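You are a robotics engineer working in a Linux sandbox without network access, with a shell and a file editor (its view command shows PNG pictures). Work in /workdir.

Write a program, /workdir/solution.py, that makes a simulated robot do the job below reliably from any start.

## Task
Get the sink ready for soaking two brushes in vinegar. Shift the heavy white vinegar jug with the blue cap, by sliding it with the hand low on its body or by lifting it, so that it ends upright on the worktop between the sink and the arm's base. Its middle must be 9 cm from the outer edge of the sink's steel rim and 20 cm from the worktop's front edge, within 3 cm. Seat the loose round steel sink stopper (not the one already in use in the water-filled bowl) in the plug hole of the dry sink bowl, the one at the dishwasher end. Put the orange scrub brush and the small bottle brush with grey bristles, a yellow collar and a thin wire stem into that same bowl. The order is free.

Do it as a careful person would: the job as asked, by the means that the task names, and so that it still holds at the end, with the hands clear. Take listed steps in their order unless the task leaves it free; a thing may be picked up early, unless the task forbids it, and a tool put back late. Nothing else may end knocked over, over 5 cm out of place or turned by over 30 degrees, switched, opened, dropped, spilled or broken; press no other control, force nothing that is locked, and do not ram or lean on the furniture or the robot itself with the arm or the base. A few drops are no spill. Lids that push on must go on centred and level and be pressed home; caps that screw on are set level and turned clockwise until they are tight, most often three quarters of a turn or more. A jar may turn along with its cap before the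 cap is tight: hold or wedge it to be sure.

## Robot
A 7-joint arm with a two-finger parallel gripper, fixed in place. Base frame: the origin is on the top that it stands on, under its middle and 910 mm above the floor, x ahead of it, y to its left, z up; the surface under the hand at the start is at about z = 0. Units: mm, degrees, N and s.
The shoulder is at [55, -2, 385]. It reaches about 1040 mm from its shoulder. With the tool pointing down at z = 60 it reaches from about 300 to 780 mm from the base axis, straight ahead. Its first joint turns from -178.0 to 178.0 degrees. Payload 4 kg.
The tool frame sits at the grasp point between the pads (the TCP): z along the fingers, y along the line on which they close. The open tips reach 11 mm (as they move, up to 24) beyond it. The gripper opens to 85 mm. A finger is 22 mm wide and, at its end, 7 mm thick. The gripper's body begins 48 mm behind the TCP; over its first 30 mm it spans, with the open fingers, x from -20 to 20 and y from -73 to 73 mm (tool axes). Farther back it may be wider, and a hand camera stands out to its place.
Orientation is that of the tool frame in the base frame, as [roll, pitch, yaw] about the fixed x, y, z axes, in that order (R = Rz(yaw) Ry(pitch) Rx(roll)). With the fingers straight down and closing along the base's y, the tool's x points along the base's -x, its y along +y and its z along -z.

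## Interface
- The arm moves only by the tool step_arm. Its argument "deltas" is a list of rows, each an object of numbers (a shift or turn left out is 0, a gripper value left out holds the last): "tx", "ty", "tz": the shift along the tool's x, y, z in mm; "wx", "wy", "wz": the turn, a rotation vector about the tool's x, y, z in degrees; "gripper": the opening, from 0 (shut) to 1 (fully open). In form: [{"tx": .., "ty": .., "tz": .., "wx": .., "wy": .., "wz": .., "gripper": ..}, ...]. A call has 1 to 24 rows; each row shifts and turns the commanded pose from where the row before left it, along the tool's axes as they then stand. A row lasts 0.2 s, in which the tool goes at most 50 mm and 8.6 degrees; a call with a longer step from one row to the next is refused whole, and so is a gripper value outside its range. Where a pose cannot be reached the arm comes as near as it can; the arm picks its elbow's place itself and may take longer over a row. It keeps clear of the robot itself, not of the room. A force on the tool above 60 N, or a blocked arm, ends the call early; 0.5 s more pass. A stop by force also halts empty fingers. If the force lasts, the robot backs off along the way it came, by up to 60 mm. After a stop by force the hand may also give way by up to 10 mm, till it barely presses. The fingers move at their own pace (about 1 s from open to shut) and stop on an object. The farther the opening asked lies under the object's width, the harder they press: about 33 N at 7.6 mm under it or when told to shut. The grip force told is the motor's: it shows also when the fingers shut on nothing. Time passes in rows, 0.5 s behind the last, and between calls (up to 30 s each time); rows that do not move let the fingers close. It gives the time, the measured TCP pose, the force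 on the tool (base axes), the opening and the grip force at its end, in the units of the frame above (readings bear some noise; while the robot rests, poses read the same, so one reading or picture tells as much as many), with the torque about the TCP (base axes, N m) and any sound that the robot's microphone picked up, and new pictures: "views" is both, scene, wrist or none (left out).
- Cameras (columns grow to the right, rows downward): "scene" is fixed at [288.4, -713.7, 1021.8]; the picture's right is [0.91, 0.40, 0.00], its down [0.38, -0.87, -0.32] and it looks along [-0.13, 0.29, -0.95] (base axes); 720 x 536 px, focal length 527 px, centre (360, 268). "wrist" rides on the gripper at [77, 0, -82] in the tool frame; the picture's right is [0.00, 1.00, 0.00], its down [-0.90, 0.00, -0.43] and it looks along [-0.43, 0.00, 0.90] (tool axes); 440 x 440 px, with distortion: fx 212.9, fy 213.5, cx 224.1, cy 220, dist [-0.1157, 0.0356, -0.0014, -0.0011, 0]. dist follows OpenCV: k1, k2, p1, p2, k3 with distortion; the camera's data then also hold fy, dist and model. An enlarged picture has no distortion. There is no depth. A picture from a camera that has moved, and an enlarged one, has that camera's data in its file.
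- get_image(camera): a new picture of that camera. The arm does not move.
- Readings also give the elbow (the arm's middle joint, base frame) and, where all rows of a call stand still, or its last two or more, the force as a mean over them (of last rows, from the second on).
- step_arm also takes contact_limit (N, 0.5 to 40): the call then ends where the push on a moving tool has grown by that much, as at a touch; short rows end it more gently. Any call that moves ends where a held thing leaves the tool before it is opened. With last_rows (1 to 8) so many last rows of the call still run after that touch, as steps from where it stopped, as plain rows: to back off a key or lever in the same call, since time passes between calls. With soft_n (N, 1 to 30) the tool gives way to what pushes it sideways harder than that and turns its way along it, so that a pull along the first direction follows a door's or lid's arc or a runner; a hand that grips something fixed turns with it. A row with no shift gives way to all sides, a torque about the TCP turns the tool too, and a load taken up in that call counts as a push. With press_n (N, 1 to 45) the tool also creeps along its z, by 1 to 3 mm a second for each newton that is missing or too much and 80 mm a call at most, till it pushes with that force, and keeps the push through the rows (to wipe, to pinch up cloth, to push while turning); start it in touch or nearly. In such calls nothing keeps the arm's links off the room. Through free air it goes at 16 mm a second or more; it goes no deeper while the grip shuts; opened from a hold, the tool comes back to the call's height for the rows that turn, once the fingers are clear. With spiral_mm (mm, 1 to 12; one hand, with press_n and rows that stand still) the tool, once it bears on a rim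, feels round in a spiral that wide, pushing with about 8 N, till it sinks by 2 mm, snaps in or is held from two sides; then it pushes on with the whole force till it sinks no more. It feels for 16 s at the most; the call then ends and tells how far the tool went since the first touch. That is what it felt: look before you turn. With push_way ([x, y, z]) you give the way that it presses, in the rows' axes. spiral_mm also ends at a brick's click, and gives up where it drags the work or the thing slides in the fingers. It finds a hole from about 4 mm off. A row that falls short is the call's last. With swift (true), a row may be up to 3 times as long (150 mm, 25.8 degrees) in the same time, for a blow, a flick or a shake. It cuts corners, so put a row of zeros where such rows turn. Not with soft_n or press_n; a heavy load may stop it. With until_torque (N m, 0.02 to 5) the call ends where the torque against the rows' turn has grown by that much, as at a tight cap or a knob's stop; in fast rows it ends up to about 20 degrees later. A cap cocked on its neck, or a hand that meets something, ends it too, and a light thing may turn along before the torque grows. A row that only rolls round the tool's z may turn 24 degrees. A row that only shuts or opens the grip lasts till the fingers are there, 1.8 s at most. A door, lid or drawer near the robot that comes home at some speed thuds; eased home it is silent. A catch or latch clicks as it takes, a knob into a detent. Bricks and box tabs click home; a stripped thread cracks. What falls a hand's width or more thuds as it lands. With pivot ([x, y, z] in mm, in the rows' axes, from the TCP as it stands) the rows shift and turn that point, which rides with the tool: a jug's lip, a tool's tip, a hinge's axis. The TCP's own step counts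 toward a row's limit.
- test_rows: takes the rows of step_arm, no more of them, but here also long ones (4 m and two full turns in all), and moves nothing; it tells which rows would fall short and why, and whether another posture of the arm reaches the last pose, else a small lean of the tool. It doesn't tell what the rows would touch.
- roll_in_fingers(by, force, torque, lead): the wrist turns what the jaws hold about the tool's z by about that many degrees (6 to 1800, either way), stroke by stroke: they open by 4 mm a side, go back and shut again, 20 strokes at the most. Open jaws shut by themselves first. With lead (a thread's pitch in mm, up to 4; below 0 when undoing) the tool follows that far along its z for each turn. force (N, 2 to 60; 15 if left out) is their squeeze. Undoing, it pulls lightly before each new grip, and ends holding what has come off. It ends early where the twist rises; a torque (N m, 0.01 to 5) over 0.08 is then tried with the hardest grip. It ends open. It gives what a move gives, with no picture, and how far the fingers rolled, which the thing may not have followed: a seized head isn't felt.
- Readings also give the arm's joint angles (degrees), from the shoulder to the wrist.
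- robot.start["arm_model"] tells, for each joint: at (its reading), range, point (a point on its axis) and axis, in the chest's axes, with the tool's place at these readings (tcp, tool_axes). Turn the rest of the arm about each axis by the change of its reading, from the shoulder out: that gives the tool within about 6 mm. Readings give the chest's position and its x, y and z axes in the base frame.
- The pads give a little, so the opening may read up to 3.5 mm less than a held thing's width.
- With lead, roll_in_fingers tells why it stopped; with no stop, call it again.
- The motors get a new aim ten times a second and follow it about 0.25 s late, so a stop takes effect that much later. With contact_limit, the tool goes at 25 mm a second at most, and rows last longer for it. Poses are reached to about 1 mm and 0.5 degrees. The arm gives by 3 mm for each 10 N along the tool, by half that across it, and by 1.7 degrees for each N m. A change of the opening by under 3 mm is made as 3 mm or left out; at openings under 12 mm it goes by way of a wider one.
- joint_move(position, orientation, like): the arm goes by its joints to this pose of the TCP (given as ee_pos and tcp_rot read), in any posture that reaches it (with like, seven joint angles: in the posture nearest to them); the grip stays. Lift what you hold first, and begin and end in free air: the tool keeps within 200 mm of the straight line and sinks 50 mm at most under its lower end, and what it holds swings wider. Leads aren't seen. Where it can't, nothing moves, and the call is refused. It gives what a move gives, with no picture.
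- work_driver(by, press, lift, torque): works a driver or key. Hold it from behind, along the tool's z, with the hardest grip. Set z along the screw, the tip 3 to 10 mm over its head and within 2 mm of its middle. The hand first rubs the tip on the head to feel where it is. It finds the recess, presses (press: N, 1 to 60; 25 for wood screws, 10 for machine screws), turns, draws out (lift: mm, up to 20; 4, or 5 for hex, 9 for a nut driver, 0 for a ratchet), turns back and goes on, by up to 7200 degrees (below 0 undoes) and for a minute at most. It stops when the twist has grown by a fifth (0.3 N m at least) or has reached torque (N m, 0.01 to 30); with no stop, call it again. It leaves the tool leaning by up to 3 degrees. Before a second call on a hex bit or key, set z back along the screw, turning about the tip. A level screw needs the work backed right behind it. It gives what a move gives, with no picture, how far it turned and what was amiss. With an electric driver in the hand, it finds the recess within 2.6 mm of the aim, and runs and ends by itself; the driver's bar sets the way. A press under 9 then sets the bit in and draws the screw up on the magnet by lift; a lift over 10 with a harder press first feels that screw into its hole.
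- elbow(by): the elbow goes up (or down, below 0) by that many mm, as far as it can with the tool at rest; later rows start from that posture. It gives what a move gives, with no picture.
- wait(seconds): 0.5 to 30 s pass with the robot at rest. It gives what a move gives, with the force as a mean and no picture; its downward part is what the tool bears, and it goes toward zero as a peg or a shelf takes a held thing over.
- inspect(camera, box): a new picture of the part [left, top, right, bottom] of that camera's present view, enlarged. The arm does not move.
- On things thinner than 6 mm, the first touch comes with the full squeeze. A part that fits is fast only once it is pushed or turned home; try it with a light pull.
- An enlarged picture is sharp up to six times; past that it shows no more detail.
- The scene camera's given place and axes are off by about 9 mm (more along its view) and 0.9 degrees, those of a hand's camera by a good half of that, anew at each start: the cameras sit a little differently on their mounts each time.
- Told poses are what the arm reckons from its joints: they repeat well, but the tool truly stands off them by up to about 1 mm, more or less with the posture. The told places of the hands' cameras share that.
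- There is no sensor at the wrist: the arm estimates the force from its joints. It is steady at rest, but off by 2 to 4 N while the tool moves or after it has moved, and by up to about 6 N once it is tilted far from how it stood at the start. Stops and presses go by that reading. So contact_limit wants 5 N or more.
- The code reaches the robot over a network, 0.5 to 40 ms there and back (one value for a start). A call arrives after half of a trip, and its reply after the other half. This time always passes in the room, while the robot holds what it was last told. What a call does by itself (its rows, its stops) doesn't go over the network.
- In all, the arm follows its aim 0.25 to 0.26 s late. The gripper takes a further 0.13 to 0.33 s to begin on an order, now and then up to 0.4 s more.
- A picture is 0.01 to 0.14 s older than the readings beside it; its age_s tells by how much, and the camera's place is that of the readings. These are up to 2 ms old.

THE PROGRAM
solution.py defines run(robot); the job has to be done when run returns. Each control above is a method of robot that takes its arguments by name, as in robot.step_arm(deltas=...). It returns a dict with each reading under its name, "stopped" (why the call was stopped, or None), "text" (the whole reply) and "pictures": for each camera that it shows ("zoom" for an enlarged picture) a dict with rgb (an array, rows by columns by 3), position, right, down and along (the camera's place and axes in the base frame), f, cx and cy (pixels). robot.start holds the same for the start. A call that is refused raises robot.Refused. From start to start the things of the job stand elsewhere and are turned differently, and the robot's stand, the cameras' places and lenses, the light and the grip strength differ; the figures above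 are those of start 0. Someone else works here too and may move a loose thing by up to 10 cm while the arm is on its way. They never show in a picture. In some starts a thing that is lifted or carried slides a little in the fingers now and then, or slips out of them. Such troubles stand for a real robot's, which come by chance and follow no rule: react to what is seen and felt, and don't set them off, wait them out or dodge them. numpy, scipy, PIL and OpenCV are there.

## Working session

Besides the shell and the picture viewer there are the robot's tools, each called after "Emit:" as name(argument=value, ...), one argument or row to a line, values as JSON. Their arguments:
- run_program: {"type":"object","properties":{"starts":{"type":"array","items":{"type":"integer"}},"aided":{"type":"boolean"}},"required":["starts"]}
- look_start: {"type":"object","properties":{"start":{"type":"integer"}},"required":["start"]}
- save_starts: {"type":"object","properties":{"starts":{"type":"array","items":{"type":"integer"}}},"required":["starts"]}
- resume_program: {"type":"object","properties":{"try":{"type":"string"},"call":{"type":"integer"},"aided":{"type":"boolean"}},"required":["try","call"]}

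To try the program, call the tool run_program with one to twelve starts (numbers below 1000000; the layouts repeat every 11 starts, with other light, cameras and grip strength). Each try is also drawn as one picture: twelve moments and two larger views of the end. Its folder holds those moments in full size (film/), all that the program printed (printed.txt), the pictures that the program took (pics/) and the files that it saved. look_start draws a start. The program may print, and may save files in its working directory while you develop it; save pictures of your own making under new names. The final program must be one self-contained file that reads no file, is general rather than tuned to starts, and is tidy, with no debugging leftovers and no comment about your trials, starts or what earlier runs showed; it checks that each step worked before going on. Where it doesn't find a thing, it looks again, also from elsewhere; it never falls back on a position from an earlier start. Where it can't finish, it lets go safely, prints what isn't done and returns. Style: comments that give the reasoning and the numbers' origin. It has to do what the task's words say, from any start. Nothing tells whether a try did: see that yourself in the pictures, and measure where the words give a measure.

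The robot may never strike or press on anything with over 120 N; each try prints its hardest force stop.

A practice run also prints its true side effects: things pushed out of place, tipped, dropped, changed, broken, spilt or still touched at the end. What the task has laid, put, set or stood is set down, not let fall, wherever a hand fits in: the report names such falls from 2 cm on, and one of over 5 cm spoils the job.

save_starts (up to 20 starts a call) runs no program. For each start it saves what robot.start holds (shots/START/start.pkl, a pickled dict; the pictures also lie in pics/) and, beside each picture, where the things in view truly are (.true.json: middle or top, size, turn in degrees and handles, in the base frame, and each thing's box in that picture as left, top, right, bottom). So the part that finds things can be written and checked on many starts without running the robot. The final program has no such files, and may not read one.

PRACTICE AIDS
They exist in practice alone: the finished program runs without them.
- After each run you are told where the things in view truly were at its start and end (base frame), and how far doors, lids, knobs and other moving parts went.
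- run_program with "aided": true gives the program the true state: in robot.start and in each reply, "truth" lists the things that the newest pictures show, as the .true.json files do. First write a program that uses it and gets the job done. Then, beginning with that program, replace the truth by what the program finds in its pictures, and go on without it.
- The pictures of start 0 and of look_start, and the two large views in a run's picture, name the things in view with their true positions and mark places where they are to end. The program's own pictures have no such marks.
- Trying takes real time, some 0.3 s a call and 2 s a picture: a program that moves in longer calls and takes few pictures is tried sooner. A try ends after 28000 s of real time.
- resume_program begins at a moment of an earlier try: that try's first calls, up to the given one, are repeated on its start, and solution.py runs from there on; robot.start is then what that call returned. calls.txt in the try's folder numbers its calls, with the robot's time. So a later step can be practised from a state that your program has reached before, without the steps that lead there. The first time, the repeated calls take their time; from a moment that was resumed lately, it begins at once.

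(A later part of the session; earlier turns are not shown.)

```bash
cd /workdir && for s in 150 148 154 155; do echo "== $s"; awk '{printf "%s:%s ", $1, substr($4,1,4)} END{print ""}' runs/060_start$s/calls.txt; done
```

```text
== 150
1:join 2:join 3:join 4:join 5:join 6:insp 7:insp 8:insp 9:join 10:insp 11:join 12:insp 13:join 14:insp 15:join 16:join 17:insp 18:join 19:insp 20:join 21:join 22:insp 23:join 24:join 25:join 26:insp 27:join 28:join 29:insp 30:join 31:insp 32:join 33:join 34:insp 35:insp 36:step 37:join 38:insp 39:join 40:insp 41:step 42:step 43:step 44:step 45:step 46:join 47:join 48:join 49:step 50:step 51:step 52:step 53:step 54:join 55:insp 56:join 57:join 58:insp 59:join 60:insp 61:step 62:join 63:join 64:insp 65:join 66:insp 67:step 68:step 69:step 70:step 71:step 72:join 73:join 74:step 75:step 76:step 77:step 78:step 79:join 80:insp 81:join 82:join 83:insp 84:join 85:insp 86:step 87:join 88:join 89:join 90:join 91:insp 92:join 93:insp 94:step 95:step 96:step 97:step 98:step 99:join 100:join 101:join 102:step 103:step 104:step 105:step 106:step 107:join 108:insp 109:join 110:join 111:insp 112:step 113:join 114:join 115:insp 116:step 117:step 118:step 119:step 120:step 121:step 122:step 123:step 124:step 125:step 126:join 127:insp 
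== 148
1:join 2:join 3:join 4:join 5:insp 6:insp 7:insp 8:join 9:insp 10:join 11:join 12:insp 13:join 14:insp 15:join 16:join 17:insp 18:join 19:insp 20:join 21:join 22:insp 23:join 24:join 25:join 26:insp 27:join 28:join 29:insp 30:join 31:insp 32:join 33:join 34:insp 35:insp 36:step 37:join 38:insp 39:join 40:join 41:insp 42:step 43:step 44:step 45:step 46:step 47:join 48:join 49:join 50:step 51:step 52:step 53:step 54:step 55:join 56:join 57:insp 58:join 59:insp 60:insp 61:step 62:join 63:join 64:join 65:insp 66:join 67:join 68:join 69:join 70:insp 71:step 72:step 73:step 74:step 75:step 76:join 77:step 78:step 79:step 80:step 81:step 82:join 83:insp 84:join 85:insp 86:insp 87:step 88:join 89:insp 90:join 91:insp 92:step 93:step 94:step 95:step 96:step 97:join 98:step 99:step 100:step 101:step 102:step 103:join 104:insp 105:join 106:join 107:insp 108:join 109:insp 110:step 111:join 112:join 113:insp 114:join 115:insp 116:step 117:step 118:step 119:step 120:step 121:join 122:join 123:step 124:step 125:step 126:step 127:step 128:join 129:insp 130:join 131:join 132:insp 133:join 134:insp 135:step 136:join 137:join 138:insp 139:join 140:insp 141:step 142:step 143:step 144:step 145:step 146:join 147:join 148:join 149:step 150:step 151:step 152:step 153:step 154:join 155:insp 156:join 157:join 158:insp 159:step 160:join 161:insp 162:step 163:step 164:step 165:step 166:step 167:step 168:step 169:step 170:step 171:step 172:join 173:insp 
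== 154
1:join 2:join 3:join 4:join 5:join 6:insp 7:insp 8:insp 9:join 10:insp 11:join 12:insp 13:join 14:insp 15:join 16:join 17:insp 18:join 19:insp 20:join 21:join 22:insp 23:join 24:join 25:join 26:insp 27:join 28:join 29:insp 30:join 31:insp 32:join 33:join 34:insp 35:insp 36:step 37:join 38:insp 39:join 40:insp 41:step 42:step 43:step 44:step 45:step 46:join 47:join 48:join 49:step 50:step 51:step 52:step 53:step 54:join 55:insp 56:join 57:insp 58:insp 59:step 60:join 61:join 62:join 63:insp 64:join 65:join 66:join 67:join 68:insp 69:step 70:step 71:step 72:step 73:step 74:join 75:step 76:step 77:step 78:step 79:step 80:join 81:insp 82:join 83:insp 84:insp 85:step 86:join 87:join 88:join 89:insp 90:join 91:join 92:insp 93:step 94:step 95:step 96:step 97:step 98:join 99:step 100:step 101:step 102:step 103:step 104:join 105:insp 106:join 107:join 108:insp 109:join 110:insp 111:step 112:join 113:join 114:insp 115:join 116:insp 117:step 118:step 119:step 120:step 121:step 122:step 123:step 124:step 125:join 126:join 127:step 128:step 129:step 130:step 131:step 132:join 133:insp 134:join 135:join 136:insp 137:join 138:insp 139:step 140:join 141:join 142:insp 143:join 144:insp 145:step 146:step 147:step 148:step 149:step 150:join 151:join 152:join 153:step 154:step 155:step 156:step 157:step 158:join 159:insp 160:join 161:join 162:insp 163:step 164:join 165:insp 166:step 167:step 168:step 169:step 170:step 171:step 172:step 173:step 174:step 175:step 176:join 177:insp 
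== 155
1:join 2:join 3:join 4:join 5:join 6:insp 7:insp 8:insp 9:insp 10:join 11:insp 12:join 13:insp 14:join 15:insp 16:join 17:join 18:insp 19:join 20:insp 21:join 22:join 23:insp 24:join 25:join 26:join 27:insp 28:join 29:join 30:insp 31:join 32:insp 33:join 34:join 35:insp 36:insp 37:step 38:join 39:join 40:insp 41:join 42:insp 43:step 44:step 45:step 46:step 47:step 48:join 49:join 50:join 51:step 52:step 53:step 54:step 55:step 56:join 57:insp 58:join 59:join 60:insp 61:join 62:insp 63:step 64:join 65:join 66:insp 67:join 68:insp 69:step 70:step 71:step 72:step 73:step 74:join 75:join 76:step 77:step 78:step 79:step 80:step 81:join 82:insp 83:join 84:join 85:insp 86:join 87:insp 88:step 89:join 90:join 91:insp 92:join 93:insp 94:step 95:step 96:step 97:step 98:step 99:join 100:join 101:join 102:step 103:step 104:step 105:step 106:step 107:join 108:insp 109:join 110:join 111:insp 112:step 113:join 114:join 115:insp 116:step 117:step 118:step 119:step 120:step 121:step 122:step 123:step 124:step 125:step 126:join 127:insp 128:step 129:join 130:insp 131:step 132:step 133:step 134:step 135:step 136:step 137:step 138:step 139:step 140:step 141:join 142:insp 
```

View /workdir/runs/060_start154/film.png

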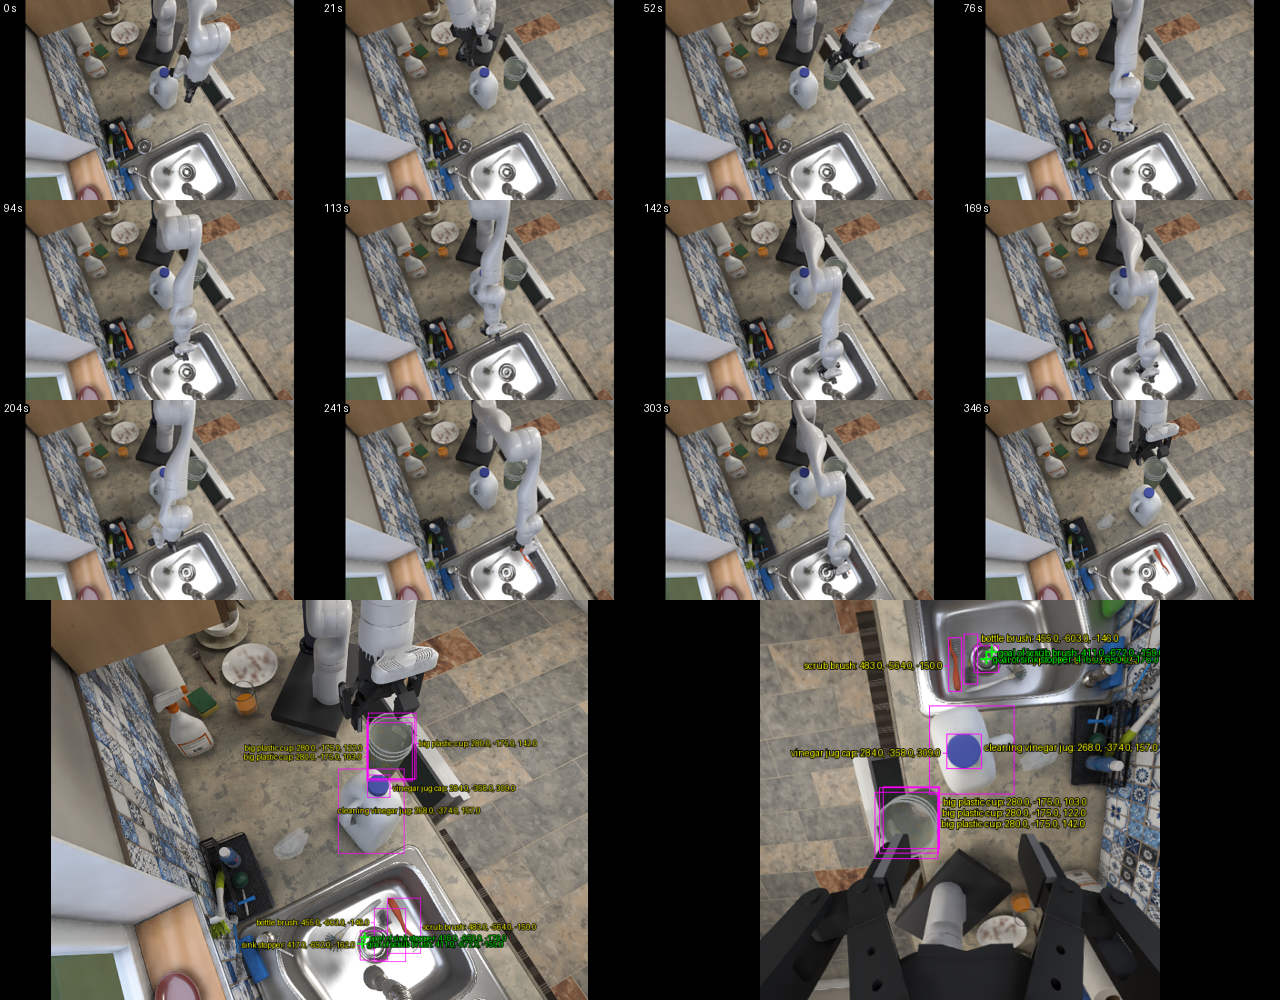

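View /workdir/runs/060_start148/film.png

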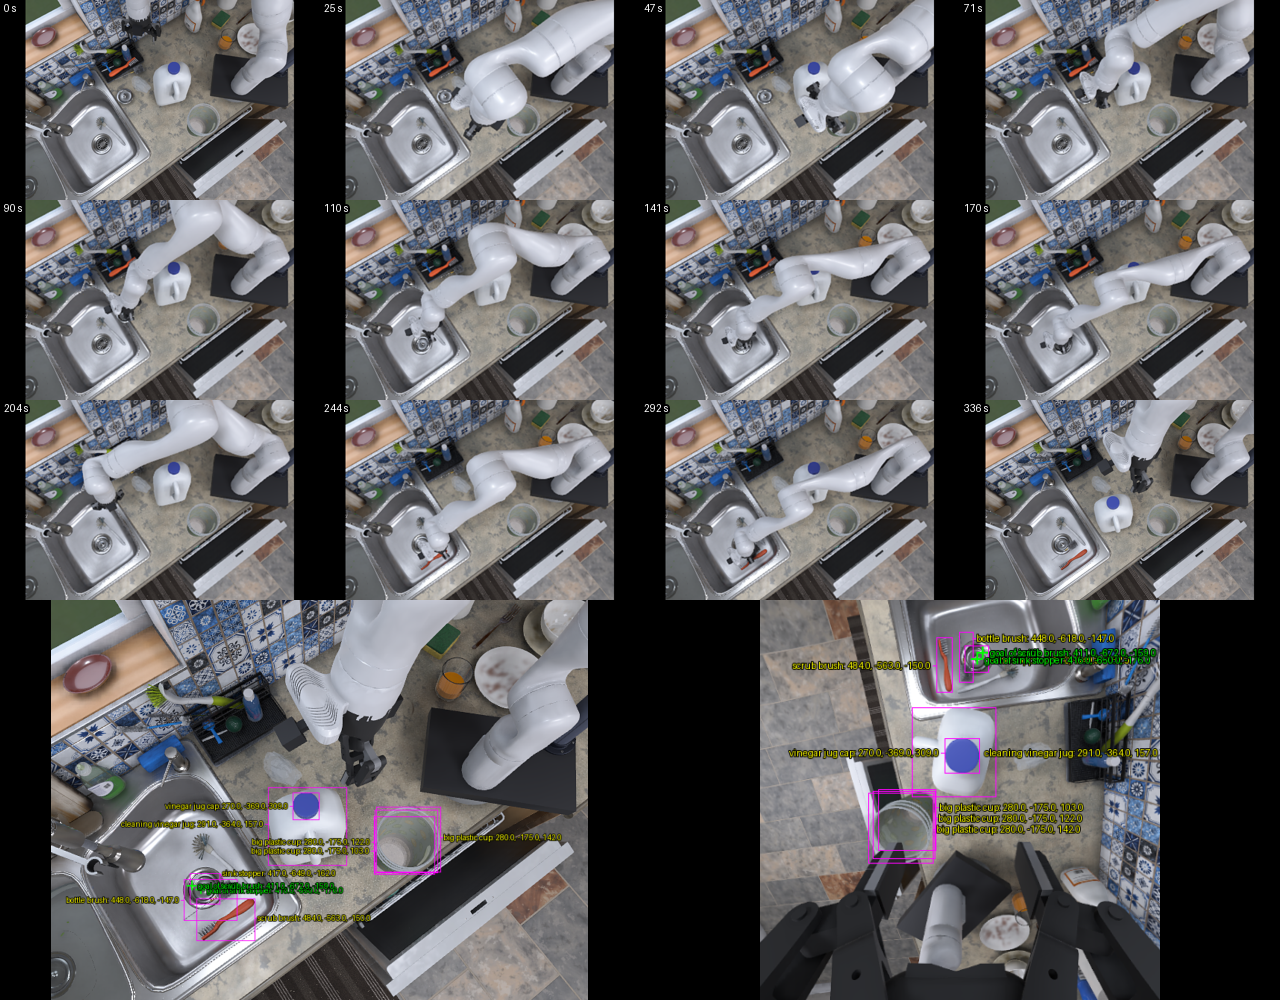

